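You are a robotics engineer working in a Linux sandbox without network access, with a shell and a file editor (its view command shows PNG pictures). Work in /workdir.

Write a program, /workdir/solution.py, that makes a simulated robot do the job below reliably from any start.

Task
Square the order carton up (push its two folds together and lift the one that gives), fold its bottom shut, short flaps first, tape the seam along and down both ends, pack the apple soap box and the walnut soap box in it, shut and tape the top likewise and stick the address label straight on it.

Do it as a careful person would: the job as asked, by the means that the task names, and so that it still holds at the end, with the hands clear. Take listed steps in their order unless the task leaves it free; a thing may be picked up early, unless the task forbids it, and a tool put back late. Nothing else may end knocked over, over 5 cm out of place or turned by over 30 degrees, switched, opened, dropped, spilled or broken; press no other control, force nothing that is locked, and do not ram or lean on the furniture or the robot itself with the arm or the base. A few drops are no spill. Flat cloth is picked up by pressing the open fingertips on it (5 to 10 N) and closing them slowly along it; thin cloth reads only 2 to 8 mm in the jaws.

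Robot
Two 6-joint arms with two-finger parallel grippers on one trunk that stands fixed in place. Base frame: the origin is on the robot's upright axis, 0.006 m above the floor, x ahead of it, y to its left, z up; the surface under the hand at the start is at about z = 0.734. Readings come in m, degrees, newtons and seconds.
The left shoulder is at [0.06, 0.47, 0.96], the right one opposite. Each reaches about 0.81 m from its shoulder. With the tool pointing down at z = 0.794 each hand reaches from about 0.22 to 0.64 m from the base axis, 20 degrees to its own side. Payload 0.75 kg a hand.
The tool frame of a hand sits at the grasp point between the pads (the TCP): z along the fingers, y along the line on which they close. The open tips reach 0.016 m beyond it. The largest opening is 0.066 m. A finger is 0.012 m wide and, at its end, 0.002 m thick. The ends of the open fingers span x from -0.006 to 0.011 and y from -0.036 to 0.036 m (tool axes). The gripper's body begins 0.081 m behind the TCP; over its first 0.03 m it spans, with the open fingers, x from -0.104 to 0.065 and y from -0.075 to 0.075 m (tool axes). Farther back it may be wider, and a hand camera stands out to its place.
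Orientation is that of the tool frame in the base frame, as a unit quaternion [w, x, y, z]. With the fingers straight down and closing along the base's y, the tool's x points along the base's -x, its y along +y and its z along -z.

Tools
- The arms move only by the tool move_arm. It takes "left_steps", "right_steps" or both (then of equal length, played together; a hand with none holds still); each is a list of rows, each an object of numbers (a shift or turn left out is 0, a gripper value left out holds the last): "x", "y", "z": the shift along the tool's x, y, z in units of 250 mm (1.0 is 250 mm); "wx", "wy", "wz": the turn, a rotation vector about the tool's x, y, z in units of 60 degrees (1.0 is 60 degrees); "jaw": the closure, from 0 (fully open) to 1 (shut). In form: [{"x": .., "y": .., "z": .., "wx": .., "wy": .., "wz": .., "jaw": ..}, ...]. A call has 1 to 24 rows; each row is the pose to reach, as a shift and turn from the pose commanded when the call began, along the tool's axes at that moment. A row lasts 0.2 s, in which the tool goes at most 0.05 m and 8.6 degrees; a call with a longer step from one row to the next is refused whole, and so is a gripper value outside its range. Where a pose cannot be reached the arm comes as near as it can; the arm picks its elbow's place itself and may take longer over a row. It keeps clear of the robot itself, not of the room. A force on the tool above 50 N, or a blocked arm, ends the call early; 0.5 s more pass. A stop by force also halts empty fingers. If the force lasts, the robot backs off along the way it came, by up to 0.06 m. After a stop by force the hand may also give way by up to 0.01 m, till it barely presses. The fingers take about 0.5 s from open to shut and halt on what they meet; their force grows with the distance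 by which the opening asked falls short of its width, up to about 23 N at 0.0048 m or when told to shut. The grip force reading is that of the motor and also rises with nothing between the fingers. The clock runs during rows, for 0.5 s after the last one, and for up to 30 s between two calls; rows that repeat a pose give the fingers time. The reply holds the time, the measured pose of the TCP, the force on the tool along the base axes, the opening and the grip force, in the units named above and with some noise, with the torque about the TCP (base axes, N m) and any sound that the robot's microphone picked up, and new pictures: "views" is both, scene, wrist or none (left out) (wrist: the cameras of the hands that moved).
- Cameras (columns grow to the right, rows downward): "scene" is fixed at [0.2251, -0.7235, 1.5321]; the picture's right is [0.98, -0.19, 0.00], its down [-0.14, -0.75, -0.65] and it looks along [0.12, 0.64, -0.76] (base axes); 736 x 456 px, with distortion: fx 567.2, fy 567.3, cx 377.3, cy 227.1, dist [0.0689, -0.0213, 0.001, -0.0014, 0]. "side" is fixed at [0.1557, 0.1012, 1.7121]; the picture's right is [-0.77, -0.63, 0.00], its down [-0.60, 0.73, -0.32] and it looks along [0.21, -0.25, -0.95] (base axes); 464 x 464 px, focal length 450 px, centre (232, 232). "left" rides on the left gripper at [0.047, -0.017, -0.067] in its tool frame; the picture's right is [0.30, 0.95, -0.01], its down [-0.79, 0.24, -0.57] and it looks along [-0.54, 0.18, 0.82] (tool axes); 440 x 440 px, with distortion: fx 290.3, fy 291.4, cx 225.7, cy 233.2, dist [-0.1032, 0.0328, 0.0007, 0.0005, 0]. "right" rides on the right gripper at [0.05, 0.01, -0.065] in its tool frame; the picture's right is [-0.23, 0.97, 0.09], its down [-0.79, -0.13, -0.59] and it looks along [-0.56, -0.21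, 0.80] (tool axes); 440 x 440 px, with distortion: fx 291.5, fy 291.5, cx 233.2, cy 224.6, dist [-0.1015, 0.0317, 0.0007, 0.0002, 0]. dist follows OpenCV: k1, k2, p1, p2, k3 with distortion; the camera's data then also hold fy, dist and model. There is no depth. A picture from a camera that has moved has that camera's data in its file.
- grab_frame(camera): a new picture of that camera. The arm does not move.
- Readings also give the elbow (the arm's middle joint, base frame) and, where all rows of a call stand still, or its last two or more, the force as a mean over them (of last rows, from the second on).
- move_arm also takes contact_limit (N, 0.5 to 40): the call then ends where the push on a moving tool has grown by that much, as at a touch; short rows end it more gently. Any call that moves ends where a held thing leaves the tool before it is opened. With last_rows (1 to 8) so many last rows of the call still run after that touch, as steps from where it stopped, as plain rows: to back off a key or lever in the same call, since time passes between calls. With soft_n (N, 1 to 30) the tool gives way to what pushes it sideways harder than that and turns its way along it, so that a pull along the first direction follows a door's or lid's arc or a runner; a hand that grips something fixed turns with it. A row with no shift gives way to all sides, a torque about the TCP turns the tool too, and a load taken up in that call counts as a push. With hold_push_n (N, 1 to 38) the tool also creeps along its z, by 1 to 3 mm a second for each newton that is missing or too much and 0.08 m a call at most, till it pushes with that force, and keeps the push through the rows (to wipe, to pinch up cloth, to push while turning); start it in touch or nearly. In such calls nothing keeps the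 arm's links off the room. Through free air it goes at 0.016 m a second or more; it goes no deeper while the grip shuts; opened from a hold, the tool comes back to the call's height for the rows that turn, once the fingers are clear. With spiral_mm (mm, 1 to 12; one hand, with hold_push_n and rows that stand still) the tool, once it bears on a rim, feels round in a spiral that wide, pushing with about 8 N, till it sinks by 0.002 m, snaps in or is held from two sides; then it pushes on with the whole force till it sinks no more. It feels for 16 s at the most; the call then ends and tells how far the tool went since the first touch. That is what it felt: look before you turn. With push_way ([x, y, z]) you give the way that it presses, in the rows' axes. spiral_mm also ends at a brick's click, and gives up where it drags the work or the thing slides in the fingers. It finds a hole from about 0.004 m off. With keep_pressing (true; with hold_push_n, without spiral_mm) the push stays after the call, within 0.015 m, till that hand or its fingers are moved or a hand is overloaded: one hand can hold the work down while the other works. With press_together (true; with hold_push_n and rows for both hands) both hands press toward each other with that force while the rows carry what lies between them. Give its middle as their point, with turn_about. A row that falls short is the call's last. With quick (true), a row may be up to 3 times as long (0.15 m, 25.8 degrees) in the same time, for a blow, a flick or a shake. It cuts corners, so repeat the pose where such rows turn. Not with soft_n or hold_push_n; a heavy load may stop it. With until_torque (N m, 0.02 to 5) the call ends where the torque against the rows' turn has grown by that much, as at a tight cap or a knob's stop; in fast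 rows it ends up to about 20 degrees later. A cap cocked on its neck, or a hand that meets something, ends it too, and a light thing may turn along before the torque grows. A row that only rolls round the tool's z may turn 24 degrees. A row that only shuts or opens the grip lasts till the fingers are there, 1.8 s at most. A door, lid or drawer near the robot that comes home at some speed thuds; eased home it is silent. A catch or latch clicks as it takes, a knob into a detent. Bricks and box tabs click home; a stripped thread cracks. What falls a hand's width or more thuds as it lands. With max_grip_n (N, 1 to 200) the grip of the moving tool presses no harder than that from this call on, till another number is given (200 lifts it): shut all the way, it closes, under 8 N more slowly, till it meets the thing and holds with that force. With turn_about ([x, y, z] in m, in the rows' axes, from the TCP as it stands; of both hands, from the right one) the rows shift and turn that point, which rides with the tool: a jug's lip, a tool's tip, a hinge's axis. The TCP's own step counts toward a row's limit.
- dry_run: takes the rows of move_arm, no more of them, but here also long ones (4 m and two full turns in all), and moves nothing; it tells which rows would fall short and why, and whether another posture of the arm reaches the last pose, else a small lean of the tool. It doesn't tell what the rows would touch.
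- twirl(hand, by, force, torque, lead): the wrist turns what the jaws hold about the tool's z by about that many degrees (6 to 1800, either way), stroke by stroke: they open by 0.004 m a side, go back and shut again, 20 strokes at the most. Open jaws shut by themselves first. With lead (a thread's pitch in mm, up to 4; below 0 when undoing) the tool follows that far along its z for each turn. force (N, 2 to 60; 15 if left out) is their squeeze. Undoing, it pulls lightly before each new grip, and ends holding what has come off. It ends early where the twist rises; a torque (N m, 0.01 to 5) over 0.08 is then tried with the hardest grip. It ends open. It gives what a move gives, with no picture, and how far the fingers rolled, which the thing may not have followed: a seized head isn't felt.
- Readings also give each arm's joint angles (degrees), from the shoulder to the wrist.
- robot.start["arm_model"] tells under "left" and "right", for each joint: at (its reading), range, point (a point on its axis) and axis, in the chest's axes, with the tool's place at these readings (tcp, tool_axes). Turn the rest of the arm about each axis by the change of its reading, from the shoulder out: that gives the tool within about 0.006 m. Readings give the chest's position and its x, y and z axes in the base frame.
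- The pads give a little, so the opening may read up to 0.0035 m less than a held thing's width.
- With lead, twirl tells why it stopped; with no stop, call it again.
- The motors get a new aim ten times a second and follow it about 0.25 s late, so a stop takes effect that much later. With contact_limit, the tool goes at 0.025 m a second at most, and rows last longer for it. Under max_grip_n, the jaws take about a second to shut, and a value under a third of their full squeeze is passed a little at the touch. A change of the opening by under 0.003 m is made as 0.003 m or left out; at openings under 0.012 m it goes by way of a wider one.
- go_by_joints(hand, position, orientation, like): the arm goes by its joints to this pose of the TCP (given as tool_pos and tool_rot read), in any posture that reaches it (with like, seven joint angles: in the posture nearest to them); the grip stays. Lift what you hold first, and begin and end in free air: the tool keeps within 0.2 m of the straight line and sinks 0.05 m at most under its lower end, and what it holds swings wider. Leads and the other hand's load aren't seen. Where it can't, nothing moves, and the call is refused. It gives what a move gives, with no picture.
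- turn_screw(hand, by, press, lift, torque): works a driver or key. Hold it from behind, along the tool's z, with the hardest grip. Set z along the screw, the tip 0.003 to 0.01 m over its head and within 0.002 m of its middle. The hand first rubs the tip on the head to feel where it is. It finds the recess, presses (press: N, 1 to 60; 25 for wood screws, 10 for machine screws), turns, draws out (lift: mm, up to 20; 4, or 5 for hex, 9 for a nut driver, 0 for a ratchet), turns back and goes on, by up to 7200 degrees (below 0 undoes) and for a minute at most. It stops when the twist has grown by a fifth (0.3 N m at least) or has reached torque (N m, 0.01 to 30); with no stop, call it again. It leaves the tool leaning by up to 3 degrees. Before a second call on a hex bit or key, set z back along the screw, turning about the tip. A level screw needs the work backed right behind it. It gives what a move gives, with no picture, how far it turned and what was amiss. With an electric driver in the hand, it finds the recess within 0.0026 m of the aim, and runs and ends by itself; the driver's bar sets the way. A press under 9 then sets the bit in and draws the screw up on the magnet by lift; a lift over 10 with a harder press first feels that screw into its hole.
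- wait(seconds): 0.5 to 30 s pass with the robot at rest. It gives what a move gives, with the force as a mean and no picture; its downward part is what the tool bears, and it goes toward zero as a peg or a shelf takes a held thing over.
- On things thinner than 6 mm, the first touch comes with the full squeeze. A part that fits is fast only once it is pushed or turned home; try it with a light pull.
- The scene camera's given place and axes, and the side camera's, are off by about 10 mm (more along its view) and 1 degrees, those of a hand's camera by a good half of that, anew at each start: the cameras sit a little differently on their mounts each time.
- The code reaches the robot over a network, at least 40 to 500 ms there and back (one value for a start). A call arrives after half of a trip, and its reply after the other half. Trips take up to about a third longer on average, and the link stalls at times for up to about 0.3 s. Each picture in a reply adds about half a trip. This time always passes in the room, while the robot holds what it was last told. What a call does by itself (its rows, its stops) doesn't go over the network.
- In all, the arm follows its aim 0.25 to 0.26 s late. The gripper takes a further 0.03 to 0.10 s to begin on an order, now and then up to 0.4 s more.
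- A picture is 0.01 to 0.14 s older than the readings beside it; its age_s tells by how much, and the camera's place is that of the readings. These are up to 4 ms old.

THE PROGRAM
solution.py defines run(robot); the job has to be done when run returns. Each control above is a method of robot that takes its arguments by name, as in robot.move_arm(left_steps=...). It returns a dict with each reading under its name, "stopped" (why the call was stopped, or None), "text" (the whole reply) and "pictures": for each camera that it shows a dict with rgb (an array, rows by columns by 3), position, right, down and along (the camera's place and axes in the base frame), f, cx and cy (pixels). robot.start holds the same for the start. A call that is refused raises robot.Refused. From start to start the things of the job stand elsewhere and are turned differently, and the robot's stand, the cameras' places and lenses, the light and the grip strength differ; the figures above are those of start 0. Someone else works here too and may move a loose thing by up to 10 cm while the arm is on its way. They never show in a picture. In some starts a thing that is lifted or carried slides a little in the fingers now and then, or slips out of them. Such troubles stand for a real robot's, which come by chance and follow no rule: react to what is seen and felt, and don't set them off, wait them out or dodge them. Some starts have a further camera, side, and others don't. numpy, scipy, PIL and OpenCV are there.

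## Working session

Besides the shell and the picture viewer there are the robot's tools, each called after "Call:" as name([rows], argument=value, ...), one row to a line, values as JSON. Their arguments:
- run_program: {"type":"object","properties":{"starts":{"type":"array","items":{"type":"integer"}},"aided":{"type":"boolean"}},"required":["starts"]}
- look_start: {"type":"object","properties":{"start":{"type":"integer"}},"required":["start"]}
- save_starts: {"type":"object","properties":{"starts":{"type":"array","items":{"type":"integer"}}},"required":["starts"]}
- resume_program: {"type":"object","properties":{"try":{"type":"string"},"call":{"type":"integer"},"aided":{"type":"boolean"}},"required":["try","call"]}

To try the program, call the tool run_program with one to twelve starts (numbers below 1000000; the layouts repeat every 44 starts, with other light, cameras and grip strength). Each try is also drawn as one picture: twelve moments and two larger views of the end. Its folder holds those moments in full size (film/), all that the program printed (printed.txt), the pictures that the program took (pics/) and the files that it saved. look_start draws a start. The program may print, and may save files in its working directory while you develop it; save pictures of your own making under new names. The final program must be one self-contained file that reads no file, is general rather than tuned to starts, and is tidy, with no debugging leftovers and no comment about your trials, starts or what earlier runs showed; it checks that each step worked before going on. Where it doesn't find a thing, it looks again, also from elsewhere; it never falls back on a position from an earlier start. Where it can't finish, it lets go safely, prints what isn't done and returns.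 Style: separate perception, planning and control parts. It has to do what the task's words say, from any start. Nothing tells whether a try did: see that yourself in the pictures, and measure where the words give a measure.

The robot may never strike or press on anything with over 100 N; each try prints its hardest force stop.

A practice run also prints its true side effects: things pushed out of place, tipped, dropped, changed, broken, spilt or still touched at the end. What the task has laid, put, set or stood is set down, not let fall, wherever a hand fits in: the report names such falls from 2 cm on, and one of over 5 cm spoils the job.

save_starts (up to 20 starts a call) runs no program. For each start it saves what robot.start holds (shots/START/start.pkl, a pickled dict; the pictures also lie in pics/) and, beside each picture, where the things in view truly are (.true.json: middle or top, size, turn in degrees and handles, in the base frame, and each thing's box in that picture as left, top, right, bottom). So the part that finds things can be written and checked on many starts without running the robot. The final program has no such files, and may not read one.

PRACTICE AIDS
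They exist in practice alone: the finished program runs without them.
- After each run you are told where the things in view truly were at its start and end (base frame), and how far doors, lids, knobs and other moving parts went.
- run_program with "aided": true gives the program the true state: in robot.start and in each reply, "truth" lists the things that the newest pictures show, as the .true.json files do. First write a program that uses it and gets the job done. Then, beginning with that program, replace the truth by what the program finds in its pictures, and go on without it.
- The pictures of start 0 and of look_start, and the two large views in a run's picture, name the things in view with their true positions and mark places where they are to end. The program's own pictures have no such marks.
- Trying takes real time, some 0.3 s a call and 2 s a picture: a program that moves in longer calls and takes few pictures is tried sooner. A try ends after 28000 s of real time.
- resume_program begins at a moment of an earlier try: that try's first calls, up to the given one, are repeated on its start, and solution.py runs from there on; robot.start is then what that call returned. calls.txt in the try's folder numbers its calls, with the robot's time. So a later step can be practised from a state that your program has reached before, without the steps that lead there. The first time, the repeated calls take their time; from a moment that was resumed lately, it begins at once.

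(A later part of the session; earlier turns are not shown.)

```bash
cd /workdir && cat src/65_skills.py && sed -n 1,120p src/30_vision.py
```

```text
# ======================================================================================
# Planning: the motions of the job
# ======================================================================================

def tool_at(point, R, aside=0.0):
    """The tool's pose when the point lies at its fingertips, so far aside along its y."""
    return pose(point - R @ [0, aside, TIP], R)


def leaning(toward, degrees):
    """The direction of fingers that point down while the hand leans this way."""
    return -UP * cos(degrees) - toward * sin(degrees)


def backed(T, distance):
    return T @ pose(-distance * UP)


def moving(thing, hand, side, lean, goal, height, tilt=0, turn=0, along=0.0):
    """The fingers take a soap box, or the tape gun's handle, across its width, so far along from the usual place.

    The hand leans toward its shoulder; it may also tilt across, and stand turned against the thing, which then gives way.
    Phases: down to it; over to the goal; up again.
    """
    ahead, across = (axis * np.sign(axis @ (Arm(hand).shoulder - thing.place)) for axis in thing.T[:3, :2].T)
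    spot = apply(thing.T, thing.hold) + along * ahead
    grasp, twisted = tool_at(spot, axes(leaning(ahead, lean) - across * sin(tilt), side * across)), about(spot, UP, turn)
    there, pull = goal.T @ inverse(thing.T) @ grasp, thing.drag * unit(goal.place - thing.place + 1e-9)
    cost = goal.cost + 0.005 * abs(lean) + 0.05 * (abs(tilt) + abs(turn)) + 15 * abs(along) + 15 * height
    motion = Motion(hand, shifted(twisted @ grasp, 0.05 * UP), thing.gap, thing.solids(), cost=cost)
    motion.breadth = thing.breadth
    motion.to(twisted @ grasp, work=thing.solids().at(twisted), step=0.012).then().by(height * UP, gap=0, force=pull, step=0.012, carry=True)
    motion.to(shifted(there, height * UP), step=0.008 if thing.drag else 0.02, carry=True).to(there, force=0, step=0.008, carry=True)
    return motion.then().by(0.05 * UP, gap=thing.gap)


MOVING_GUN = dict(make=moving, hand=["right"], side=(1, -1), lean=(0, 15, 30, -15), tilt=(0, -10), height=[0.002])
MOVING_SOAP_PLAINLY = dict(make=moving, hand=["left"], side=(1, -1), lean=(0, 20, 35), height=[0.008])
MOVING_SOAP = dict(MOVING_SOAP_PLAINLY, hand=HANDS, lean=(0, 20, 35, 50, -25), tilt=(0, 10, -10, -20), turn=(0, 15, -15), along=(0, 0.022, -0.022))


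def dragging(soap, hand, lean, roll, goal):
    """Shut fingertips press on a soap box and draw it along the table to the goal. Phases: down; draw; off."""
    spot = soap.place + soap.size[2] * UP
    toward = level(Arm(hand).shoulder - spot)
    touch = tool_at(spot, axes(leaning(toward, lean), roll * toward))
    motion = Motion(hand, shifted(touch, 0.04 * UP), 0, soap.solids(), cost=goal.cost + 0.005 * abs(lean)).by(-0.03 * UP, step=0.012).then()
    motion.to(touch, step=0.005).to(force=2 * unit(goal.place - soap.place) - 8 * UP, rows=4)
    return motion.by(goal.place - soap.place, step=0.008, carry=True).then().to(force=0, rows=5).by(0.05 * UP)


DRAGGING = dict(make=dragging, hand=HANDS, lean=(-25, 0, 25, 48), roll=(1, -1))


def sliding(carton, styles, along, goal):
    """The outer pads take the carton between them by its sides, and bring it to the goal just clear of the table, on
    which a fingertip would jam.

    A hand's style is its lean outward, its tilt along the side and its roll. Phases: down beside it; over; off.
    """
    flat, spots = isinstance(carton, LyingCarton), dict(zip(HANDS, carton.sides() + along * carton.T[:3, 1]))
    leftward, above = seam_of(carton)[1], 0.05 if flat else 0.022 + (carton.solids().corners() - spots["left"])[..., 2].max()
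    touch, outward, cost = [], np.outer([-Arm(hand).sign for hand in styles], leftward), goal.cost + 3 * abs(along)
    for (hand, (lean, tilt, roll)), out in zip(styles.items(), outward):
        R = rotation(out * cos(lean) - UP * sin(lean) if flat else out, Arm(hand).sign * tilt) @ axes(leaning(out, lean), roll * out)
        touch.append(tool_at(spots[hand] + 0.004 * abs(sin(tilt)) * UP, R, roll * OPEN / 2))
        cost += (0.06 if flat and hand == "right" else 0.01) * (lean - 16) + 0.015 * abs(tilt)
    move, squeeze = goal.T @ inverse(carton.T), 6 if flat else 8
    motion = Motion(styles, shifted(touch, (0.009 if flat else 0.013) * outward + above * UP), OPEN, carton.solids(), cost=cost)
    motion.by((0.004 - above) * UP, step=0.01).then().by(-0.004 * UP, rows=2).to(shifted(touch, 0.008 * flat * leftward), rows=5)
    motion.to(force=-squeeze * outward, rows=4).by(0.012 * UP, step=0.003)
    outward = outward @ move[:3, :3].T
    motion.to(shifted(move @ touch, 0.012 * UP), force=-squeeze * outward, step=0.007, turn=2, carry=True).then()
    return motion.by(-0.009 * UP, step=0.003).to(force=0, rows=4).by(0.012 * outward + 0.003 * UP, rows=3).by(above * UP)


SLIDING = dict(make=sliding, along=[0], styles=list(product((22, 33), spread(30, 15), (1, -1))))
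SLIDING_FLAT = dict(make=sliding, along=(0, -0.1, 0.1), styles=list(product((16, 30, 42), (0, -20, 20, 40), (1, -1))))


def squaring(carton, along, lean, swing, roll, raised=0.0):
    """The left fingertips stop the one fold while a pad of the right hand pushes the other toward it and lifts it.

    The pad pushes on the cut edge of the upper wall, where the flat carton gives. When the walls stand upright, the other
    finger bears on top, so that the table holds the carton and the left hand can make way, and draws them far over:
    they spring back to about square. Phases: down beside the folds; push and lift a little; on to the end; ease off and go.
    """
    u, v = carton.T[:3, :2].T
    out, upright, widest = rotation(UP, swing) @ -u, 91, max(lean, 44 + 0.2 * swing)

    def key(corner, hard=1.0, clear=0.0, above=0.0, away=0 * UP, on_top=None):
        wider = np.interp(corner, (45, 85), (0, widest - lean))  # the left hand leans out, and moves in to gain room for it
        now = carton.moved((0.003 * wider - 0.005) * u).changed(corner=corner)
        stop = now.place + along * v - (LENGTH / 2 + 0.003) * u + (0.001 + above) * UP + away
        fold = now.place + along * v + (LENGTH / 2 + WIDTH * cos(corner) + clear) * u + (CARD + WIDTH * sin(corner) + above) * UP
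        if on_top:
            tilt, gap = on_top
            right = tool_at(fold + CARD * UP - 0.052 * u, axes(leaning(u, tilt), -u), gap / 2)
            push, lift = (np.interp(corner, (upright, 100, 110, 135), newtons) for newtons in ((2, 0.5, 0, -0.5), (-15, -13, -8, -6)))
        else:
            gap = np.interp(corner, (40, 80), (OPEN, 0.054))
            right = tool_at(fold + (0.0004 + raised) * UP, axes(leaning(u, 20), -u), -gap / 2)
            push = np.interp(corner + 2 * carton.corner, (14, 24, 34, 64), (16, 8, 5, 3))
            lift = np.interp(corner, (20, 30, 60), (2, 1, -0.5))
        down = np.interp(corner, (10, 30, 50), (8, 4, 0)) * (not above)
        return dict(T=[tool_at(stop, axes(leaning(out, lean + wider), roll * out)), right], gap=(0, gap), work=now.solids(),
                    force=[(0.6 * hard * push * u - down * UP) * (not away.any()), hard * (lift * UP - push * u)])

    motion = Motion(HANDS, **key(carton.corner, 0, 0.015, 0.05), cost=10 * abs(along) + 0.03 * abs(lean - 39) + 0.015 * swing)
    motion.to(**key(carton.corner, 0, 0.015, away=0.004 * UP), step=0.01).then().to(**key(carton.corner, 0, 0.015), rows=3)
    motion.to(**key(carton.corner, 0.25), rows=6).to(**key(carton.corner), rows=7)
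    for corner in (5, 10, 20, 30, 40):
        motion.to(**key(max(corner, carton.corner)), step=0.005)
    motion.then()
    for corner in np.linspace(max(50, carton.corner), upright, 4):
        motion.to(**key(corner), step=0.008, turn=3)
    motion.to(**key(upright, 0.6, on_top=(4, 0.054)), rows=5).to(**key(upright, on_top=(4, OPEN)), rows=3)
    for away, step in ((0.012 * (UP - u), 0.004), (0.16 * UP - 0.09 * u, 0.03)):
        motion.to(**key(upright, away=away, on_top=(0, OPEN)), step=step)
    for corner in np.linspace(upright, 138, 6):
        motion.to(**key(corner, away=away, on_top=(0, OPEN)), step=0.007)
    motion.then()
    for part in np.linspace(0.8, 0, 5):
        motion.to(**key(80 + 55 * part, 0.1 + 0.7 * part, away=away, on_top=(0, OPEN)), step=0.012)
    return motion.by([0 * UP, 0.06 * UP], force=0)


SQUARING = dict(make=squaring, along=(0, -0.03, 0.03), lean=(37, 30, 45), swing=(0, 20), roll=(1, -1))


# ======================================================================================
# Perception: pictures, and fitting the outlines of known things to their edges
# ======================================================================================

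DIRECTIONS = 12  # edges are sorted into so many directions
SLOPE = 4000  # slopes of the tone are kept as whole numbers, so many times their value


class Outline:
    """Points on the edges of a thing, with the edge's direction and the normals of the two faces that meet there."""

    def __init__(self, points, along, faces):
        self.points = np.asarray(points, float)
        self.along = np.broadcast_to(along, self.points.shape)
        self.faces = np.broadcast_to(faces, (len(self.points), 2, 3))

    @classmethod
    def line(cls, a, b, count, faces=(UP, UP)):
        a, b = np.asarray(a, float), np.asarray(b, float)
        return cls(a + np.outer((np.arange(count) + 0.5) / count, b - a), unit(b - a), faces)

    @classmethod
    def circle(cls, centre, radius, count, start=0, stop=360):
        turns = spin(2, np.radians(start + (stop - start) * (np.arange(count) + 0.5) / count))
        return cls(centre + radius * turns[..., 0], turns[..., 1], (UP, UP))

    @classmethod
    def polygon(cls, corners, spacing, face=UP):
        corners = np.asarray(corners, float)
        return cls.joined([cls.line(a, b, int(np.linalg.norm(b - a) / spacing + 0.53), (face, face))
                           for a, b in zip(corners, np.roll(corners, -1, 0))])

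    @classmethod
    def box(cls, half, spacing):
        lines, E = [], np.eye(3)
        for i, j, k in ((0, 1, 2), (1, 2, 0), (2, 0, 1)):
            for s, t in ((1, 1), (1, -1), (-1, 1), (-1, -1)):
                middle = (s * E[j] + t * E[k]) * half
                lines.append(cls.line(middle - E[i] * half, middle + E[i] * half, int(2 * half[i] / spacing), (s * E[j], t * E[k])))
        return cls.joined(lines)

    @classmethod
    def joined(cls, parts):
        return cls(*(np.concatenate([getattr(p, name) for p in parts]) for name in ("points", "along", "faces")))

    def at(self, T):
        return Outline(apply(T, self.points), self.along @ T[:3, :3].T, self.faces @ T[:3, :3].T)

    def __getitem__(self, which):
        return Outline(self.points[which], self.along[which], self.faces[which])


def hidden(points, eye, solids):
    """Which points lie behind one of the boxes."""
    R, centre = solids.T[:, :3, :3], solids.T[:, None, :3, 3]
    start, ray = (eye - centre) @ R, (points - eye) @ R + 1e-12
    half = np.maximum(solids.half[:, None] - 0.0004, 1e-4) * np.sign(ray)
    enter, leave = ((-half - start) / ray).max(2), ((half - start) / ray).min(2)
    return ((enter < leave) & (enter < 1) & (leave > 0)).any(0)


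class View:
    """An undistorted picture with its camera. T is where the camera truly is, as far as known."""

    def __init__(self, name, picture, joints, gaps):
        self.name, self.picture, self.joints, self.gaps = name, picture, joints, gaps
        self.focal = np.array([picture["f"], picture.get("fy", picture["f"])], float)
        self.centre = np.array([picture["cx"], picture["cy"]], float)
        R = Rotation.from_matrix(np.column_stack([picture["right"], picture["down"], picture["along"]])).as_matrix()
        self.given = self.T = pose(picture["position"], R)
        rgb = np.ascontiguousarray(picture["rgb"], np.uint8)
        self.size = np.array(rgb.shape[1::-1])
        K = np.array([[self.focal[0], 0, self.centre[0]], [0, self.focal[1], self.centre[1]], [0, 0, 1]])
        source = cv2.initUndistortRectifyMap(K, np.asarray(picture.get("dist", np.zeros(5)), float), None, K,
                                             rgb.shape[1::-1], cv2.CV_32FC2)[0]
        self.rgb = cv2.remap(rgb, source, None, cv2.INTER_CUBIC, borderMode=cv2.BORDER_REPLICATE)
        self.inside = ndimage.binary_erosion(((source >= 0) & (source <= self.size - 1)).all(2), iterations=3)
        self.clear = self.inside
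        self.slopes = [cv2.Scharr(self.tone, -1, dx, 1 - dx, scale=SLOPE / 32).round().astype(np.int16) for dx in (1, 0)]
        self._tints = {}

    @property
    def tone(self):
        return np.log(cv2.GaussianBlur(self.rgb.astype(np.float32), (0, 0), 0.7) + 30)

    @property
    def eye(self):
        return self.T[:3, 3]

    def pixels(self, seen):
        return self.centre + self.focal * seen[..., :2] / np.maximum(seen[..., 2:], 1e-4)

    def project(self, points):
        return self.pixels((points - self.eye) @ self.T[:3, :3])

    def on_level(self, pixels, z):
        """Where the rays through these pixels meet the level plane at height z."""
        flat = (np.asarray(pixels, float) - self.centre) / self.focal
        rays = flat @ self.T[:3, :2].T + self.T[:3, 2]
        return self.eye + rays * (z - self.eye[2]) / np.minimum(rays[..., 2:], -1e-3)

    def index(self, pixels):
        whole = np.clip(pixels + 0.5, 0, self.size - 1).astype(int)
        return whole[..., 1], whole[..., 0]

    def cover(self, hulls):
        """Leave out the parts of the picture that these convex bodies (given by their corners) fill."""
        covered = np.zeros(self.inside.shape, np.uint8)
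        for corners in (hulls - self.eye) @ self.T[:3, :3]:
            front, behind = corners[corners[:, 2] > 0.01], corners[corners[:, 2] <= 0.01]
            cuts = [a + (b - a) * (a[2] - 0.01) / (a[2] - b[2]) for a in front for b in behind]
            if len(front):
                cv2.fillConvexPoly(covered, cv2.convexHull(self.pixels(np.vstack([front, *cuts])).astype(np.int32)), 1)
        self.clear = self.inside & (covered == 0)

    def sees(self, outline, solids):
        sight = unit(self.eye - outline.points)
        facing = ((outline.faces * sight[:, None]).sum(2) > 0.08).any(1)
```

```bash
cd /workdir && cat dev/harness.py && cat dev/mock_more.py && ls runs | tail -20 && ls runs/097*/ && ls /tmp/*.py dev
```

```text
# ---- dev harness ----
import pickle, sys, types, traceback, time, glob, os
np.set_printoptions(precision=3, suppress=True, linewidth=200)
_m = types.ModuleType('sol'); sys.modules['sol'] = _m
for _k, _v in list(globals().items()):
    if isinstance(_v, type) and _v.__module__ == Worker.__module__ or _k == 'Worker': setattr(_m, _k, _v)
for _v in list(vars(_m).values()):
    if isinstance(_v, type): _v.__module__ = 'sol'
class Proxy:
    def __init__(s, r): s.r = r; s.start = r.start; s.Refused = r.Refused; s.n = 0; s.truth = {}; s.fresh = set(); s.note(r.start); s.job = None; s.log = open('log.pkl', 'wb'); s.nv = 0
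    def note(s, r):
        for t in r.get('truth') or []: n = t['name'].replace('order carton ', ''); s.truth[n] = t; s.fresh.add(n)
    def __getattr__(s, name):
        def call(**k):
            s.n += 1; r = getattr(s.r, name)(**k)
            if name != 'grab_frame': s.fresh = set()
            s.note(r); a = s.job.arms
            if name == 'grab_frame':
                c = k['camera']; pic = dict(r['pictures'][c]); pic['rgb'] = cv2.imencode('.png', pic['rgb'], [cv2.IMWRITE_PNG_COMPRESSION, 1])[1]
                e = dict(n=s.n, cam=c, pic=pic, truth=r.get('truth'), read={k: v for k, v in a.reading.items() if k not in ('pictures', 'text', 'truth')}, force=dict(a.force), things={n: (type(t).__name__, vars(t)) for n, t in s.job.things.items()}, cal=s.job.calibration.x, seats=getattr(s.job.calibration, 'seats', None), cams=s.job.calibration.cameras)
            else:
                e = dict(n=s.n, call=name, read={k: v for k, v in r.items() if k not in ('pictures', 'truth')}, hands=[h for h in HANDS if h + '_steps' in k])
                if r.get('stopped') or r.get('heard'): D('!', r.get('stopped') or '', r.get('heard') or '')
            pickle.dump(e, s.log); s.log.flush()
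            return r
        return call
_dbg = None
def D(*a):
    _dbg.write('%d %.0fs ' % (PX.n, PX.job.arms.reading['clock']) + ' '.join(str(np.round(x, 3) if isinstance(x, float) else x) for x in a) + '\n'); _dbg.flush()
def TR(tag=''):
    T = PX.truth; S = sorted(PX.fresh)
    D('  >>', tag, ' '.join(''.join(w[0] for w in n.replace('back', 'K').split()) + '=%.0f' % T[n]['now'] for n in S if abs(T[n].get('now', 0)) > 2 and n not in ('back wall', 'right wall')), *[(n[:8], T[n]['centre'], T[n].get('yaw'), T[n].get('tilt')) for n in SHOW if n in S])
def ST(*hands):
    a = PX.job.arms
    for h in hands or HANDS: D('  ', h[0], a.pose(h)[:3, 3], 'err', ((a.pose(h) - a.target(h))[:3, 3] * 1e3).round(), '%.0fdeg' % effort(a.pose(h), a.target(h), 9, 1), 'F', a.reading[h + '_wrist_force'], 'gap', a.opening(h))
def DRAW(tag, views, *things):
    ims = []
    for v in views:
        im = v.rgb.copy(); im[~v.clear, 2] = im[~v.clear, 2] // 2 + 70; P = np.vstack([t.outline().points[v.sees(t.outline(), t.solids())] for t in things]); u = v.project(P)
        u = u if len(u) else np.zeros((1, 2)); lo, hi = np.clip(u.min(0) - 25, 0, v.size - 60).astype(int), np.clip(u.max(0) + 25, 60, v.size).astype(int); sc = 500 / (hi - lo).max()
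        im = cv2.warpAffine(im, np.array([[sc, 0, -sc * lo[0]], [0, sc, -sc * lo[1]]]), (500, 500), flags=cv2.INTER_CUBIC)
        for p in (u - lo) * sc:
            if abs(p).max() < 3000: cv2.circle(im, tuple((p * 8).astype(int)), 7, (0, 255, 0), -1, cv2.LINE_AA, 3)
        cv2.putText(im, '%d %s' % (PX.n, tag), (3, 15), 0, .5, (255, 255, 255)); ims.append(im)
    cv2.imwrite('d%03d_%s.jpg' % (PX.n, tag), np.hstack(ims)[:, :, ::-1])
TRUE = {'carton': 'order carton', 'feeder': 'label feeder', 'gun': 'red tape gun', 'apple': 'apple soap box', 'walnut': 'walnut soap box', 'label': 'address label'}
def CMP(name, t, views):
    g = PX.truth.get(TRUE.get(name)); o = ''
    if g and (TRUE[name] in PX.fresh or name == 'feeder'):
        C = t.solids().T[[0, 2], :3, 3] if name == 'carton' else [t.place + UP * g['size'][2] / 2]
        o = ('err', min(((c - g['centre']) * 1e3 for c in C), key=np.linalg.norm).round(), '%.1f' % wrap(t.yaw - g['yaw'], 180))
    D('  see', name, {k: round(float(v), 3 if k in 'xytable' else 1) for k, v in vars(t).items() if np.isscalar(v)}, 'agr', [(round(float(a), 2), int(n)) for a, n in (agreement(t, [v]) for v in views)], 'res %.2f' % resemblance(t, views), *o); DRAW(name, views, t)
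def CK(tag):
    j = PX.job; keep = j.robot; j.robot = j.arms.robot = None; views = vars(j).pop('views', None)
    pickle.dump((PX.n, STEP[0], j), open('ck_%s.pkl' % tag, 'wb')); j.robot = j.arms.robot = keep; D('CK', tag)
    if views is not None: j.views = views
SHOW = ['order carton']; STEP = [0]; TRIES = 3
def run(robot):
    global PX, _dbg
    PX = Proxy(robot); _dbg = open('dbg.txt', 'w'); first = 0; t0 = time.process_time()
    if robot.start['clock'] > 0:
        PX.n, first, job = pickle.load(open(RESUME.replace('@', os.getcwd().split('_start')[-1]), 'rb')); job.robot = job.arms.robot = PX
        assert abs(job.arms.reading['clock'] - robot.start['clock']) < 40, (job.arms.reading['clock'], robot.start['clock'])
        if 'left_tool_pos' in robot.start: job.arms.reading = robot.start
    else: job = Job(PX)
    PX.job = job; STEP[0] = first
    try:
        for k, (words, step) in list(enumerate(job.steps()))[first:LAST]:
            STEP[0] = k; D('=====', k, words)
            for attempt in range(TRIES):
                try:
                    if attempt: job.recover(); CK('%dr%d' % (k, attempt))
                    step(); break
                except (Trouble, robot.Refused) as e:
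                    if attempt == TRIES - 1: raise
                    D('TROUBLE', repr(e), [l.name for l in traceback.extract_tb(e.__traceback__)][1:]); print('step', k, repr(e)[:100]); job.look(); TR()
            STEP[0] = k + 1; CK(str(k + 1))
        if 'experiment' in globals(): experiment(job)
    except Exception as e:
        D(traceback.format_exc()); print('FAILED in step', STEP[0], repr(e)[:150])
    import resource; print('clock %.0f calls %d cpu %.0f MB %d' % (job.arms.reading['clock'], PX.n, time.process_time() - t0, resource.getrusage(0).ru_maxrss / 1024))
def STEPWISE(job, motion, *phases, every=1, cams=('scene',)):
    keys = [k for k in motion.keys if k.phase in phases or not phases]
    for i in range(0, len(keys), every):
        m = copy.copy(motion); m.keys = keys[i:i + every]; job.arms.play(m); ST(*motion.hands); [job.view(c) for c in cams]; TR()
Arms.pose=Arms.target
def _grip(s,hand,force=200):
    s.follow({hand: [(s.goal[hand], 0.0, s.force[hand])] * 6}); return .022 if force==200 and hand=='right' else .053 if force<20 else .001
MJob.holds=lambda *a:True
MJob.notice_changes=lambda s:False
lib.with_flaps_found=lambda c,f,v:c
lib.follow=lambda t,v,wide:t
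MJob.measure_gun=lambda s:s.look_at("left", apply(s.held.changed(tool=s.arms.pose("right")).T, Gun.roll), (0.25,0.34),0.15, unit(-seam_of(s.things["carton"])[1] - 0.75 * s.held.changed(tool=s.arms.pose("right")).T[:3, 2] - 0.7 * UP))
MJob.views=[]
lib.STEP=[0]
def _packed(s,name): s.look_at("left", s.things["carton"].place, (0.3, 0.36), 0.04); return True
MJob.packed=_packed
def _ml(s,bend):
    T = s.arms.load["left"].at(s.arms.pose("left")).T[0]; s.look_at("right", T[:3, 3], (0.2, 0.3), 0.15, unit(-T[:3, 2] - UP))
MJob.measure_label=_ml
lib.convincing=lambda *a:True
def _ta(s,name,motion,**e):
    t=Job.track_after(s,name,motion,**e); r=np.random.default_rng(s.s+int(os.environ.get('R',0))*100+int(s.robot.d['clock']))
    if motion.make is squaring: t=t.moved(r.uniform(.02,.075)*t.T[:3,0],r.normal(-1,1)).changed(corner=86)
    else: t=t.moved(r.normal(0,.003,2),r.normal(0,1))
    s.things[name]=t; return t
MJob.track_after=_ta
090_start53
090_start54
090_start56
090_start62
090_start74
091_start46
091_start47
091_start51
091_start52
092_start44
093_start44
094_start44
094_start46
094_start50
094_start51
094_start53
094_start76
095_start51
096_start53
097_start50
calls.txt
dbg.txt
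film
film.png
log.pkl
pics
printed.txt
solution.py
/tmp/a.py
/tmp/e.py
/tmp/exp.py
/tmp/pre.py
/tmp/side.py
/tmp/t.py
/tmp/x.py
/tmp/x1.py
/tmp/x2.py
/tmp/x3.py
/tmp/x4.py

dev:
base0.py
base1.py
cal0.py
cal1.py
cal2.py
cal3.pkl
cal3.py
cal4.py
cal5.pkl
cal7.pkl
calls.py
calt.py
col.py
d.sh
e.sh
exp_core.py
find1.py
folds.py
g.sh
harness.py
kfit.py
lag.py
layouts.pkl
layouts.py
lib.py
m.sh
maps.py
mock.py
mock0.py
mock_more.py
mockbot.py
mockck.py
mont.py
moves.py
p.sh
plan.py
rect.py
s.py
s.sh
sub.py
t.sh
t1.py
t2.py
th0.py
th1.py
top.py
u.py
u.sh
v.py
why.py
```

```bash
cd /workdir && sed -n 120,227p src/30_vision.py && cat src/40_things.py | sed -n 1,135p
```

```text
        facing = ((outline.faces * sight[:, None]).sum(2) > 0.08).any(1)
        return facing & ~hidden(outline.points, self.eye, solids) & (abs((sight * outline.along).sum(1)) < 0.95)

    def normals(self, outline):
        """Where an outline's points are in the picture, and the directions across it."""
        at = self.project(outline.points)
        return at, unit(self.project(outline.points + 1e-4 * outline.along) - at + 1e-12) @ [[0, 1], [-1, 0]]

    @lru_cache(8)
    def distances(self):
        """For faint and for strong edges of each direction: how many eighths of a pixel each pixel is from one."""
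        dx, dy = np.array(self.slopes, np.float32)
        angle = 0.5 * np.arctan2(2 * cv2.blur((dx * dy).sum(2), (3, 3)), cv2.blur((dx * dx - dy * dy).sum(2), (3, 3)))
        grain = np.median(np.hypot(dx, dy).max(2))
        distances = np.empty((2, DIRECTIONS) + angle.shape, np.uint8)
        for k, least in enumerate((max(0.018 * SLOPE, 2.5 * grain), max(0.05 * SLOPE, 5 * grain))):
            edges = cv2.Canny(*self.slopes, float(0.75 * least), float(1.25 * least), L2gradient=True) > 0
            for d in range(DIRECTIONS):
                alike = edges & (abs(np.sin(angle - d * np.pi / DIRECTIONS)) < 0.27)
                distances[k, d] = np.minimum(8 * cv2.distanceTransform((~alike).astype(np.uint8), cv2.DIST_L2, 3) + 0.5, 255)
        return distances

    def support(self, at, normals, reach):
        """How well an edge within reach (pixels) bears out each point, from 0 to 1, and whether it is in sight."""
        rows, columns = self.index(at)
        direction = np.round(np.arctan2(normals[..., 1], normals[..., 0]) * DIRECTIONS / np.pi).astype(int) % DIRECTIONS
        off = self.distances()[:, direction, rows, columns].astype(np.float32) / (8 * reach)
        clear = self.clear[rows, columns]
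        return np.maximum(1 - off * off, 0).mean(0) * clear, clear

    def likeness(self, points, tint):
        """How well the colour at each point fits the tint, from 0 to 1, and whether it is in sight.

        A tint gives ranges for log(green / red), log(blue / green) and log(green).
        """
        if tint not in self._tints:
            red, green, blue = np.log(cv2.GaussianBlur(self.rgb.astype(np.float32), (0, 0), 1) + 15).transpose(2, 0, 1)
            beyond = [np.maximum(low - value, value - high) for value, (low, high) in zip((green - red, blue - green, green), tint)]
            self._tints[tint] = np.clip(0.8 - np.max(beyond, 0) / 0.12, 0, 1).astype(np.float16)
        at = self.index(self.project(points))
        return self._tints[tint][at] * self.clear[at], self.clear[at]

    def sample(self, image, at):
        values = cv2.remap(image, np.clip(at, -9, 9999).reshape(len(at), -1, 2).astype(np.float32), None, cv2.INTER_LINEAR)
        return values.reshape(at.shape[:-1] + image.shape[2:])

    def match(self, at, normals, reach):
        """For each point, the likeliest edge on its normal: where it is, and a weight."""
        offsets = np.arange(-np.ceil(2 * reach) - 1, np.ceil(2 * reach) + 2)
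        probe = at[:, None] + offsets[:, None] * normals[:, None]
        aside = normals[:, None, ::-1] * [1.2, -1.2]
        dx, dy = (sum(self.sample(slope, probe + k * aside) / (3 * SLOPE) for k in (-1, 0, 1)) for slope in self.slopes)
        nx, ny = normals.T[:, :, None, None]
        across = np.sqrt(((dx * nx + dy * ny) ** 2).mean(2))
        strength = np.maximum(across - 1.5 * np.sqrt(((dx * ny - dy * nx) ** 2).mean(2)), 0)[:, 1:-1]
        before, here, after = across[:, :-2], across[:, 1:-1], across[:, 2:]
        place = offsets[1:-1] + 0.5 * (after - before) / np.maximum(2 * here - before - after, 1e-6)
        weight = (here >= before) * (here > after) * strength ** 2 / (strength ** 2 + 0.03 ** 2)
        best = np.arange(len(at)), (weight * np.exp(-0.5 * (place / reach) ** 2)).argmax(1)
        found = at + np.clip(place[best], -99, 99)[:, None] * normals
        return found, weight[best] * self.clear[self.index(at)] * ~claimed(at, normals, found)


def claimed(at, normals, found):
    """Which found edges lie clearly nearer to another, parallel line of the outline than to the one that sought them."""
    tangents = normals[:, ::-1] * [1, -1]
    across = abs(found @ normals.T - (at * normals).sum(1))
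    along = abs(found @ tangents.T - (at * tangents).sum(1))
    return ((abs(normals @ normals.T) > 0.98) & (along < 7) & (across < np.diag(across)[:, None] - 0.6)).any(1)


def settle(arrange, x, views, reaches, steady=0.25):
    """Fit parameters to the edges in the views, by Gauss-Newton steps with fresh matches and a narrowing search.

    x is scaled so that its prior is a unit normal distribution. arrange(x) gives an outline, the boxes that may hide
    it and the pose of each view's camera. Each camera may besides be turned a little, by about steady degrees.
    """
    turns = np.zeros((len(views), 3))

    def seen(x):
        outline, solids, cameras = arrange(x)
        return outline, solids, np.array(cameras) @ pose(R=Rotation.from_rotvec(np.radians(steady) * turns).as_matrix())

    for reach in reaches:
        outline, solids, cameras = seen(x)
        nudged = [seen(x + nudge) for nudge in 1e-4 * np.eye(len(x))]
        normal, gradient = np.eye(len(x) + turns.size), np.concatenate([x, turns.ravel()])
        for k, view in enumerate(views):
            view.T = cameras[k]
            shown = np.nonzero(view.sees(outline, solids) & view.clear[view.index(view.project(outline.points))])[0]
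            if not len(shown):
                continue
            at, normals = view.normals(outline[shown])
            found, weight = view.match(at, normals, reach)
            local = (outline.points[shown] - view.eye) @ view.T[:3, :3]
            moved = [(o.points[shown] - T[k, :3, 3]) @ T[k, :3, :3] for o, _, T in nudged]
            moved += [local - 1e-4 * np.radians(steady) * np.cross(axis, local) for axis in np.eye(3)]
            J = ((view.pixels(np.array(moved)) - at) * normals).sum(2) / 1e-4
            miss = ((at - found) * normals).sum(1)
            weight = weight / (1 + (miss / (0.8 * reach)) ** 2) ** 2
            columns = np.r_[:len(x), len(x) + 3 * k:len(x) + 3 * k + 3]
            normal[np.ix_(columns, columns)] += (J * weight) @ J.T
            gradient[columns] += J @ (weight * miss)
        step = np.linalg.solve(normal, gradient)
        x, turns = x - step[:len(x)], turns - step[len(x):].reshape(-1, 3)
    for view, camera in zip(views, arrange(x)[2]):
        view.T = camera
    return x


# ======================================================================================
# Perception: models of the things
# ======================================================================================

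class Thing:
    """A thing on the table: x, y and yaw tell where, table how high the table is."""

    local_outline, local_solids, tint, cost = None, None, None, 0.0

    def __init__(self, x, y, yaw, table):
        self.x, self.y, self.yaw, self.table = x, y, yaw, table

    def changed(self, **values):
        other = copy.copy(self)
        vars(other).update(values)
        return other

    @property
    def place(self):
        return np.array([self.x, self.y, self.table])

    @property
    def T(self):
        return pose(self.place, spin(2, np.radians(self.yaw)))

    def moved(self, by, turn=0.0):
        return self.changed(x=self.x + by[0], y=self.y + by[1], yaw=self.yaw + turn)

    def outline(self):
        return self.local_outline.at(self.T)

    def solids(self):
        return self.local_solids.at(self.T)

    def patches(self):
        """Points at which the thing shows its tint."""
        solids = self.solids()
        return np.concatenate([Boxes(solids.T, solids.half * part).corners() for part in (0.85, 0.65)]).reshape(-1, 3)


LENGTH, WIDTH, HEIGHT, FLAP, CARD = 0.22, 0.15, 0.101, 0.075, 0.004
SHORT, LONG = (1, 3), (0, 2)
HINGES = np.array([HEIGHT / 2, HEIGHT / 2 - CARD] * 2)
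WALLS = np.array([LENGTH, WIDTH] * 2)
PANELS = np.array([(w / 2, CARD / 2, h) for w, h in zip(WALLS, HINGES)] + [(w / 2 - 0.003, CARD / 2, FLAP / 2) for w in WALLS] * 2)


class Carton(Thing):
    """The carton, standing. Its own x runs along the seam and its z up.

    Walls 0 to 3 face -y, +x, +y and -x. corner is the angle between walls (90 when square), flap0 to flap3 tell how
    far the upper flaps are folded in, and below how far the lower ones are (0, or 90 when shut).
    """

    tint = (-0.36, -0.08), (-0.62, -0.16), (3.9, 9)
    edges = [Outline.box(half, 0.0105) for half in PANELS]
    local_outline = Outline.joined(edges)
    panel_of = np.repeat(np.arange(12), [len(e.points) for e in edges])
    corner, below, flap0, flap1, flap2, flap3, taped = 90.0, 0.0, 0.0, 0.0, 0.0, 0.0, False

    def folded(self, flaps=SHORT + LONG, angle=90.0):
        return self.changed(**{f"flap{k}": angle for k in flaps})

    @property
    def flaps(self):
        return np.array([self.flap0, self.flap1, self.flap2, self.flap3])

    @property
    def middle(self):
        """The frame in the middle of the four walls."""
        return self.T @ pose((HEIGHT / 2 + (CARD / 2 if self.below else FLAP)) * UP)

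    def walls(self):
        """Frames in the middle of the walls, with y inward."""
        side, turned = WIDTH / 2 * heading(self.corner), np.radians([0, self.corner, 180, 180 + self.corner])
        return self.middle @ pose([-side, LENGTH / 2 * X, side, -LENGTH / 2 * X], spin(2, turned)) @ pose(-CARD / 2 * Y)

    def hinges(self):
        """Frames in the middle of the upper flaps' creases, with x along them and y inward."""
        return self.walls() @ pose(np.outer(HINGES, UP))

    def sides(self):
        """Where the left and the right pad take it to slide it."""
        return apply(self.middle, np.outer((1, -1), (LENGTH / 2 + CARD) * X) + 0.032 * UP)

    def solids(self):
        walls = self.walls()
        upper = walls @ pose(np.outer(HINGES, UP), spin(0, -np.radians(self.flaps))) @ pose(FLAP / 2 * UP)
        lower = walls @ pose(np.outer(-HINGES, UP), spin(0, np.radians(self.below))) @ pose(-FLAP / 2 * UP)
        return Boxes(np.concatenate([walls, upper, lower]), PANELS)

    def outline(self):
        """The panels' edges; where one panel runs on flat into the next, the edge faces nowhere."""
        T, local = self.solids().T[self.panel_of], self.local_outline
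        R = np.swapaxes(T[:, :3, :3], 1, 2)
        rim, wall, level = local.faces.sum(1), self.panel_of % 4, self.panel_of // 4
        bend = np.where((level == 1) & (rim[:, 2] == 1) & self.taped, 0, 90.0)
        bend = np.where(rim[:, 2] == np.choose(level, [1, -1, 9]), abs(self.flaps[wall]), bend)
        bend = np.where(rim[:, 2] == np.choose(level, [-1, 9, 1]), self.below, bend)
        bend = np.where((level == 0) & (rim[:, 0] == (-1) ** wall), self.corner, bend)
        return Outline((local.points[:, None] @ R)[:, 0] + T[:, :3, 3], (local.along[:, None] @ R)[:, 0],
                       local.faces @ R * (bend > 20)[:, None, None])


class LyingCarton(Carton):
    """The carton lying on wall 0, flat or opened up. x and y tell where that wall's middle is, and yaw points to the
    fold that lifts. Its "upper" flaps are the bottom's."""

    corner = 2.0

    @property
    def middle(self):
        return self.T @ pose(CARD * UP, spin(0, np.pi / 2)) @ pose(WIDTH / 2 * heading(self.corner))

    def sides(self):
        return apply(self.T, [(-LENGTH / 2, 0, 0.002), (LENGTH / 2 + WIDTH, 0, 0.006)])


class Unexplored(Thing):
    """The space that things may fill, as long as they have not been found."""

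    local_solids = Boxes.spanning((0.2, 1, -1, 1, 0, 0.09), (0.6, 1, -0.7, 0.4, 0, 0.29))


class Soap(Thing):
    """A soap box; size is its extent along its own x and y and upward."""

    tints = {"apple": ((-0.07, 0.35), (-1.0, -0.3), (3.9, 9)), "walnut": ((-0.42, -0.14), (0.17, 0.6), (3.5, 9))}
    size = (0.08, 0.054, 0.03)
    hold, drag = (0, 0, 0.015), 0.0  # where the fingertips take it to put it aside, and what pull that needs
    breadth, gap, squeeze, weight = 0.054, OPEN, 12, 1.0  # between the fingers, shut and open; in newtons

    def solids(self):
```

```bash
cd /workdir && cat src/66_skills2.py
```

```text
def wall_for(hand, carton, walls):
    """Of two opposite walls, the one on this hand's side."""
    return max(walls, key=lambda wall: carton.walls()[wall, 1, 1] * Arm(hand).sign)


def handling(carton, styles, goal, turn, height, higher=0.0):
    """The open fingertips squeeze the end walls, lift the carton to a height, turn it over about the line between them
    and set it down at the goal.

    A hand's style is the slant of the line through its two fingertips, and its tilt about that line at the start and
    at the end; tilted by more than some 15 degrees, fingertips don't grip. Phases: squeeze; lift; turn; set down; off.
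    """
    slack = 0.0
    if isinstance(carton, LyingCarton):  # the squeeze brings leaning walls upright
        slack, carton = 0.8 * WIDTH * abs(cos(carton.corner)), carton.changed(corner=90)
    middle, place, axis, solids, grips = carton.middle[:3, 3], goal.middle[:3, 3], seam_of(carton)[1], carton.solids(), []
    wanted = (0.1 + goal.table - np.array([middle[2], place[2]])).clip(0, (0.018, 0.012))
    for hand, (slant, *tilts) in styles.items():  # off the middle of the wall, where the hand would be too near the table
        raised = (wanted + (0, higher * (1 - 0.5 * abs(sin(slant))))) @ [UP, UP @ rotation(axis, turn)]
        wall = shifted(carton.walls()[wall_for(hand, carton, SHORT)], raised)
        grips.append((wall @ pose(-0.004 * Y, spin(1, np.radians(slant)) @ axes(Y, X)), tilts))
    swivel = azimuth(seam_of(goal)[1]) - azimuth(axis)

    def key(part, above=0.0, clear=0.0, high=0.0):
        turned_over = about(middle, UP, part * swivel) @ about(middle, axis, part * turn)
        lift = carton.table + max(above - solids.at(turned_over).corners()[..., 2].min(), high - middle[2])
        moved, T = shifted(turned_over, part * (place - middle) * [1, 1, 0] + lift * UP), []
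        for grip, tilts in grips:
            tilt = np.interp(part, (0, 1), tilts)
            T.append(moved @ backed(backed(grip, clear + 0.007 * abs(sin(tilt))) @ pose(R=spin(1, np.radians(tilt))), TIP))
        return dict(T=T, force=[(moved @ grip)[:3, 2] * (0 if clear else 12) for grip, _ in grips], work=solids.at(moved))

    cost = goal.cost + height + 10 * higher + sum(0.05 + 0.3 * abs(sin(slant)) for slant, _, _ in styles.values())
    motion = Motion(styles, gap=0.056, **key(0, clear=0.025 + slack), cost=cost)
    motion.to(**key(0, clear=0.003), step=0.01).to(**key(0), rows=6).to(rows=2).then().to(**key(0, 0.025), step=0.005).then()
    for part in np.linspace(0, 1, abs(turn) // 20 + 3):
        motion.to(**key(part, 0.025, high=height), step=0.01, turn=4)
    motion.then().to(**key(1, 0.025), step=0.01).to(**key(1, 0.001), step=0.004).then()
    return motion.to(**key(1, clear=0.002), rows=6).to(**key(1, clear=0.025), step=0.012)


LIFTING = dict(make=handling, styles=list(product((0, 40, 140, 180, 220, 320), (-9, 9), (-9, 9))), height=(0.15, 0.21))
STANDING_UP = dict(LIFTING, turn=[90], higher=(0, 0.028))


def shoving(thing, hand, spot, way, gap, lean, roll):
    """Two fingertips push a thing from a spot at its side, as far as way goes. Phases: down; push; off."""
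    out = -unit(way)
    touch = tool_at(apply(thing.T, spot), axes(leaning(out, lean), roll * np.cross(UP, out)))
    motion = Motion(hand, shifted(touch, 0.03 * (UP + out)), gap, thing.solids()).by(-0.03 * UP).then().to(touch, step=0.008)
    return motion.by(way, step=0.008, carry=True).then().by(0.04 * out, step=0.01).by(0.04 * UP)


SHOVING = dict(make=shoving, lean=(35, 45, 55), roll=(1, -1))


def folding(carton, styles, flaps, hard=1.0):
    """A hand lays its outer pad on a flap and folds it in. The other one does the same with the opposite flap, or else
    backs that wall up with its shut fingers.

    The short flaps are pressed far into the carton, so that they spring back to level. A hand's style is its roll, and
    its lean outward and along the crease. Phases: down; begin to fold; fold; ease off.
    """
    short, gap = flaps[0] in SHORT, 0.034
    backing, steadying = (0.012, 0.08) if carton.flaps[flaps[0] - 2] < 10 else (-0.018, 0.35)  # the lower it is backed, the sooner it tips

    def key(angle, part=1.0, clear=0.0, above=0.0):
        T, forces, gaps = [], [], []
        bend = max(angle, min(*carton.flaps[list(flaps)], 85))
        lever = np.interp(bend, (100, 140), (0.05, 0.037)) if short else 0.056
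        for hand, (roll, lean, sideways) in styles.items():
            wall = wall_for(hand, carton, SHORT if short else LONG)
            crease, inward, _, hinge = carton.hinges()[wall, :3].T
            onto, along = cos(bend) * inward - sin(bend) * UP, sin(bend) * inward + cos(bend) * UP
            force = part * (0.2 if short else 0.39) / lever * (hard * onto - steadying * cos(bend) * along * (len(flaps) == 1))
            if wall in flaps:
                spot, lean = hinge + lever * along - (0.003 + clear) * onto, np.interp(bend, (100, 140), (lean, 2))
            else:
                spot, force = hinge + backing * UP - (0.006 + clear) * inward, max(force @ inward, 0) * inward
            R = rotation(np.cross(UP, crease) * np.sign(crease @ Y) * -Arm(hand).sign, sideways) @ axes(leaning(-inward, lean), roll * inward)
            gaps.append(gap * (wall in flaps))
            T.append(tool_at(spot + above * UP, R, -roll * gaps[-1] / 2))
            forces.append(force)
        return dict(T=T, force=forces, gap=gaps, work=carton.folded(flaps, bend).solids())

    motion = Motion(styles, **key(0, 0, 0.012, 0.05), cost=sum(0.01 * (lean + abs(sideways)) for _, lean, sideways in styles.values()))
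    motion.to(**key(0, 0, 0.012), step=0.012).then().to(**key(0, 0), rows=3).to(**key(10), rows=5).to(**key(25), rows=3).then()
    for angle in range(30, 101 if short else 91, 10):
        motion.to(**key(angle), rows=2)
    if short:
        gap = 0.016
        for angle in (110, 125, 140, 152):
            motion.to(**key(angle), rows=3)
    motion.then()
    for angle, part in ((135, 0.6), (115, 0.3), (90, 0)) if short else ((70, 0.4), (52, 0)):
        motion.to(**key(angle, part), rows=3)
    return motion.to(**key(angle, 0, 0.008)).by(0.055 * UP)


FOLDING = {SHORT: dict(make=folding, flaps=[SHORT], styles=list(product((1, -1), (20, 28), (0, -8, 8)))),
           **{(flap,): dict(make=folding, flaps=[(flap,)], styles=list(product((1, -1), (15, 30, 40), (0, 15, 30, 40)))) for flap in range(4)}}


def seam_of(carton):
    """The middle of the shut carton's top, and the way along its seam to the left."""
    return carton.middle[:3, 3] + (HEIGHT + CARD) / 2 * UP, carton.T[:3, 0] * np.sign(carton.T[1, 0])


def holding(carton, along, aside, lean, swing, roll):
    """The left fingertips press the carton's top down: astride the seam, or aside from it. Phases: on; off."""
    top, ahead = seam_of(carton)
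    out = rotation(UP, -swing) @ ahead
    touch = tool_at(top + along * ahead + aside * np.cross(ahead, UP) + 0.007 * UP, axes(leaning(out, lean), roll * np.cross(out, UP)))
    motion = Motion("left", shifted(touch, (0.03 if aside else 0.075) * UP), 0.034 if aside else OPEN, carton.folded().solids(), cost=0.005 * lean)
    for angle in () if aside else (48, 60, 75):
        motion.to(shifted(touch, 0.058 * cos(angle) * UP), 2 * (WIDTH / 2 - 0.058 * sin(angle)), -10 * UP * (angle > 50), step=0.008, rows=3)
    motion.to(touch, 0.034, step=0.008).to(force=-17 * UP, rows=4).then()
    return motion.to(force=0, rows=3).by(0.04 * UP, step=0.012)


HOLDING_ASTRIDE = dict(make=holding, along=[0.065], aside=[0], lean=(25, 37), swing=[0], roll=(1, -1))
HOLDING_ASIDE = dict(make=holding, along=(0, 0.03, 0.06), aside=[0.06], lean=(30, 40), swing=(70, 90, 110), roll=(1, -1))


def taking(thing, hand, grip, height, turn=0, cost=0.0):
    """The jaws may stand turned a little against the thing, which then gives way. Phases: down to it; up."""
    grasp = thing.T @ grip
    twisted = about(grasp[:3, 3], UP, turn)
    motion = Motion(hand, shifted(twisted @ grasp, min(height, 0.07) * UP), thing.gap, thing.solids()[:3], cost=cost + 0.05 * abs(turn))
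    motion.grip, motion.breadth = grip, thing.breadth
    return motion.to(twisted @ grasp, step=0.012).then().by(height * UP, gap=0, step=0.008, carry=True)


def laying(thing, hand, grip):
    """Phases: down onto the table; up without it."""
    grasp = thing.T @ grip
    motion = Motion(hand, shifted(grasp, 0.05 * UP), 0, cost=thing.cost)
    motion.load[hand] = thing.solids().at(inverse(grasp)).grown(-0.008)
    return motion.to(shifted(grasp, 0.015 * UP), step=0.012).to(grasp, step=0.004).then().by(0.06 * UP, gap=thing.gap, step=0.012)


def taking_gun(gun, lean, turn):
    return taking(gun, "right", HeldGun(lean).grip, 0.1, turn, 0.2 * abs(lean - 42))


def taping(carton, held, first, last, pull=1.2, firm=5.5):
    """The roller starts on one end wall, goes up it, along the seam and down the other end wall, where the tape is cut.

    The handle's slope (from level and ahead) goes from first to last; pull is the force that unwinds the tape, and firm
    presses it on. The roller would catch on the edges, and then leap, were it not led round them at a distance.
    Phases: onto the wall and a little way up; over the edge; along a part of the seam; on and over the edge; down; cut; off.
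    """
    (top, ahead), end, grip, solids = seam_of(carton), LENGTH / 2 + CARD, held.grip, carton.folded().solids()
    depth = 0.046 if carton.below else 0.054  # the top's tape stops short of the bottom's

    def key(along, down, facing, slope, press=0.0, drag=pull, clear=0.0):
        def direction(degrees):
            return cos(degrees) * ahead + sin(degrees) * UP

        R = axes(np.cross(UP, ahead), direction(slope + 90))
        gun = pose(top + along * ahead - down * UP + (0.0125 + clear) * direction(facing) - R @ Gun.roller, R)
        return dict(T=gun @ grip, force=drag * direction(facing - 90) - press * direction(facing), work=solids)

    motion = Motion("right", gap=0, **key(-end, depth, 180, first, 0, 0, 0.03), cost=0.1 * (abs(first - 90) + abs(last - 28)))
    motion.load["right"] = held.solids()
    motion.to(**key(-end, depth, 180, first, 0, 0), step=0.008).to(**key(-end, depth, 180, first, firm, 0), rows=6).to(rows=2)
    motion.to(**key(-end, depth - 0.014, 180, first, firm), rows=4).then()
    motion.to(**key(-end, 0.014, 180, first, firm), step=0.006).to(**key(-end, 0.003, 180, first, 1.5), rows=6)
    motion.to(**key(-end, -0.008, 180, first), rows=4).to(**key(-end, -0.008, 120, first), rows=3)
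    motion.to(**key(0.005 - end, -0.007, 90, first), rows=3).to(**key(0.018 - end, -0.005, 90, first), rows=4).then()
    motion.to(**key(0.02 - end, 0, 90, first), rows=2).to(**key(0.022 - end, 0, 90, first, firm), rows=5)
    motion.to(**key(-0.02, 0, 90, 85, firm + 1), step=0.008).then()
    for part in np.arange(1, 9) / 8:
        motion.to(**key(-0.02 + part * (end + 0.005), 0, 90, 85 + part * (last - 85), firm + 0.8 - part), rows=3)
    motion.to(**key(end, 0, 90, last, 2), rows=5).to(**key(end + 0.004, -0.003, 70, last), rows=4)
    motion.to(**key(end + 0.014, -0.006, 0, last), rows=5).to(**key(end + 0.014, 0.014, 0, last), rows=5).then()
    motion.to(**key(end + 0.012, 0.015, 0, last)).to(**key(end, 0.016, 0, last, 0.5), rows=4)
    motion.to(**key(end, 0.024, 0, last, firm), rows=6).to(**key(end, depth, 0, last, firm), step=0.006).then()
    for slope in (35, 42, 49, 56):
        motion.to(**key(end, depth, 0, slope, 4.5, 0), turn=2)
    return motion.then().to(**key(end, depth, 0, 56, 0, 0, 0.022), step=0.005).by(0.06 * UP)


TAKING_GUN = dict(make=taking_gun, lean=(42, 35), turn=(0, 7, -7))
TAPING = dict(make=taping, first=(90, 84), last=(28, 34))
PACKING_GRIP = pose((-0.024, 0, 0.027), axes(leaning(X, 12), -Y))  # high and near one end, so that the hand has room in the carton
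PACKING_LOAD = Soap(0, 0, 0, 0).solids().at(inverse(PACKING_GRIP))


def taking_soap(soap, end):
    return taking(soap, "left", pose(R=rotation(UP, end)) @ PACKING_GRIP, 0.05)


def packing(carton, hand, slot, side, tilt, entry):
    """The hand leans across the carton and sets the soap down beside its middle. Phases: down; out."""
    ahead = seam_of(carton)[1]
    across = np.cross(UP, ahead)

    def key(tilt, above):
        T = pose(R=rotation(across, tilt) @ axes(leaning(side * across, 30), side * np.cross(across, UP)))
        soap = PACKING_LOAD.at(T)
        low = np.r_[soap.T[0, :2, 3], soap.corners()[..., 2].min()]
        return shifted(T, carton.place + 0.031 * slot * ahead - 0.021 * side * across + (1.3 * CARD + above) * UP - low)

    way = [key(entry * -Arm(hand).sign, HEIGHT + FLAP + 0.015), key(-tilt * slot, 0.085), key(-tilt * slot, 0)]
    motion = Motion(hand, way[0], 0, cost=0.04 * tilt + 0.005 * entry)
    motion.load[hand], motion.around = PACKING_LOAD.grown(-0.01), carton.solids().grown(-0.002)
    motion.to(way[1], step=0.012, turn=4).to(way[2], step=0.007).then()
    return motion.to(way[1], OPEN, step=0.01).to(way[0], step=0.015)


TAKING_SOAP = dict(make=taking_soap, end=(0, 180))
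PACKING = dict(make=packing, side=(1, -1), tilt=(6, 14), entry=(0, 15, 30))


PINCH = 0.014  # how much of the label's length is between the fingers
SAG = 12  # by how many degrees it hangs down from them


def label_grip(swing, roll):
    """The tool's pose on the label, in a frame at the pinched end whose y runs along the label and whose z is its face."""
    return tool_at((0.03 * sin(swing), PINCH - 0.004 * abs(sin(swing)), 0), axes(heading(90 + swing), roll * UP))


def taking_label(feeder, hand, bend, swing, roll):
    """The fingers come round the label's free end, which they bend up as they shut. Phases: in; up."""
    front = pose((0, Feeder.label_front, Feeder.top + 0.001))
    pinch = feeder.T @ about(apply(front, (PINCH + 0.002) * Y), X, -bend) @ front @ label_grip(swing, roll)
    motion = Motion(hand, shifted(pinch, -0.025 * feeder.T[:3, 1]), 0.04, feeder.solids()[:1], cost=0.03 * bend + 0.01 * abs(swing))
    motion.to(pinch, step=0.006).then().by(0.03 * UP + 0.006 * feeder.T[:3, 1], gap=0, step=0.005)
    return motion.by(0.035 * UP + 0.018 * feeder.T[:3, 1], step=0.005).by(0.05 * UP, step=0.008)


def laying_label(carton, hand, grip, way, bend):
    """The label's free end comes down first, and the rest is lowered after it. Phases: down; fingers off."""
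    top, ahead = seam_of(carton)

    def key(height):
        span = np.sqrt(Label.length ** 2 - min(1.1 * height, Label.length * sin(bend + SAG)) ** 2)
        return pose(top - way * ahead * (span - Label.length / 2) + height * UP, axes(UP, way * ahead) @ rotation(X, -bend)) @ grip

    motion = Motion(hand, key(0.125), 0, carton.solids(), cost=0.02 * abs(bend - 40))
    for height in (0.085, 0.07, 0.055, 0.04, 0.028):
        motion.to(key(height), step=0.005)
    motion.then().by(0.004 * UP, gap=0.016, rows=4)
    return motion.to(backed(motion.keys[-1].T[0], 0.04), step=0.005).by(0.04 * UP)


def pressing(carton, hand, spots, lean, toward, roll):
    """The fingertips dab the top to either side of the seam, at spots (along it, apart). Phases: all but lifting off; off."""
    top, ahead = seam_of(carton)
    R = axes(leaning(toward * ahead, lean), roll * np.cross(ahead, UP))
    motion = Motion(hand, tool_at(top + spots[0][0] * ahead + 0.05 * UP, R), spots[0][1], carton.solids(), cost=0.03 * abs(lean - 22))
    for k, (along, gap) in enumerate(spots):
        motion.to(tool_at(top + along * ahead + 0.012 * UP, R), gap, step=0.012).by(-0.01 * UP, rows=2).to(force=-7 * UP, rows=3).to(rows=2)
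        if k == len(spots) - 1:
            motion.then()
        motion.by(0.008 * UP, force=0, rows=3)
    return motion.by(0.04 * UP)


TAKING_LABEL = dict(make=taking_label, hand=["left"], bend=(20, 27, 35, 50), swing=(-50, -25, 0, 25), roll=(1, -1))
LAYING_LABEL = dict(make=laying_label, hand=["left"], way=(1, -1), bend=(30, 40, 50))
PRESSING = dict(make=pressing, lean=(5, 22, 32), toward=(1, -1), roll=(1, -1))
```

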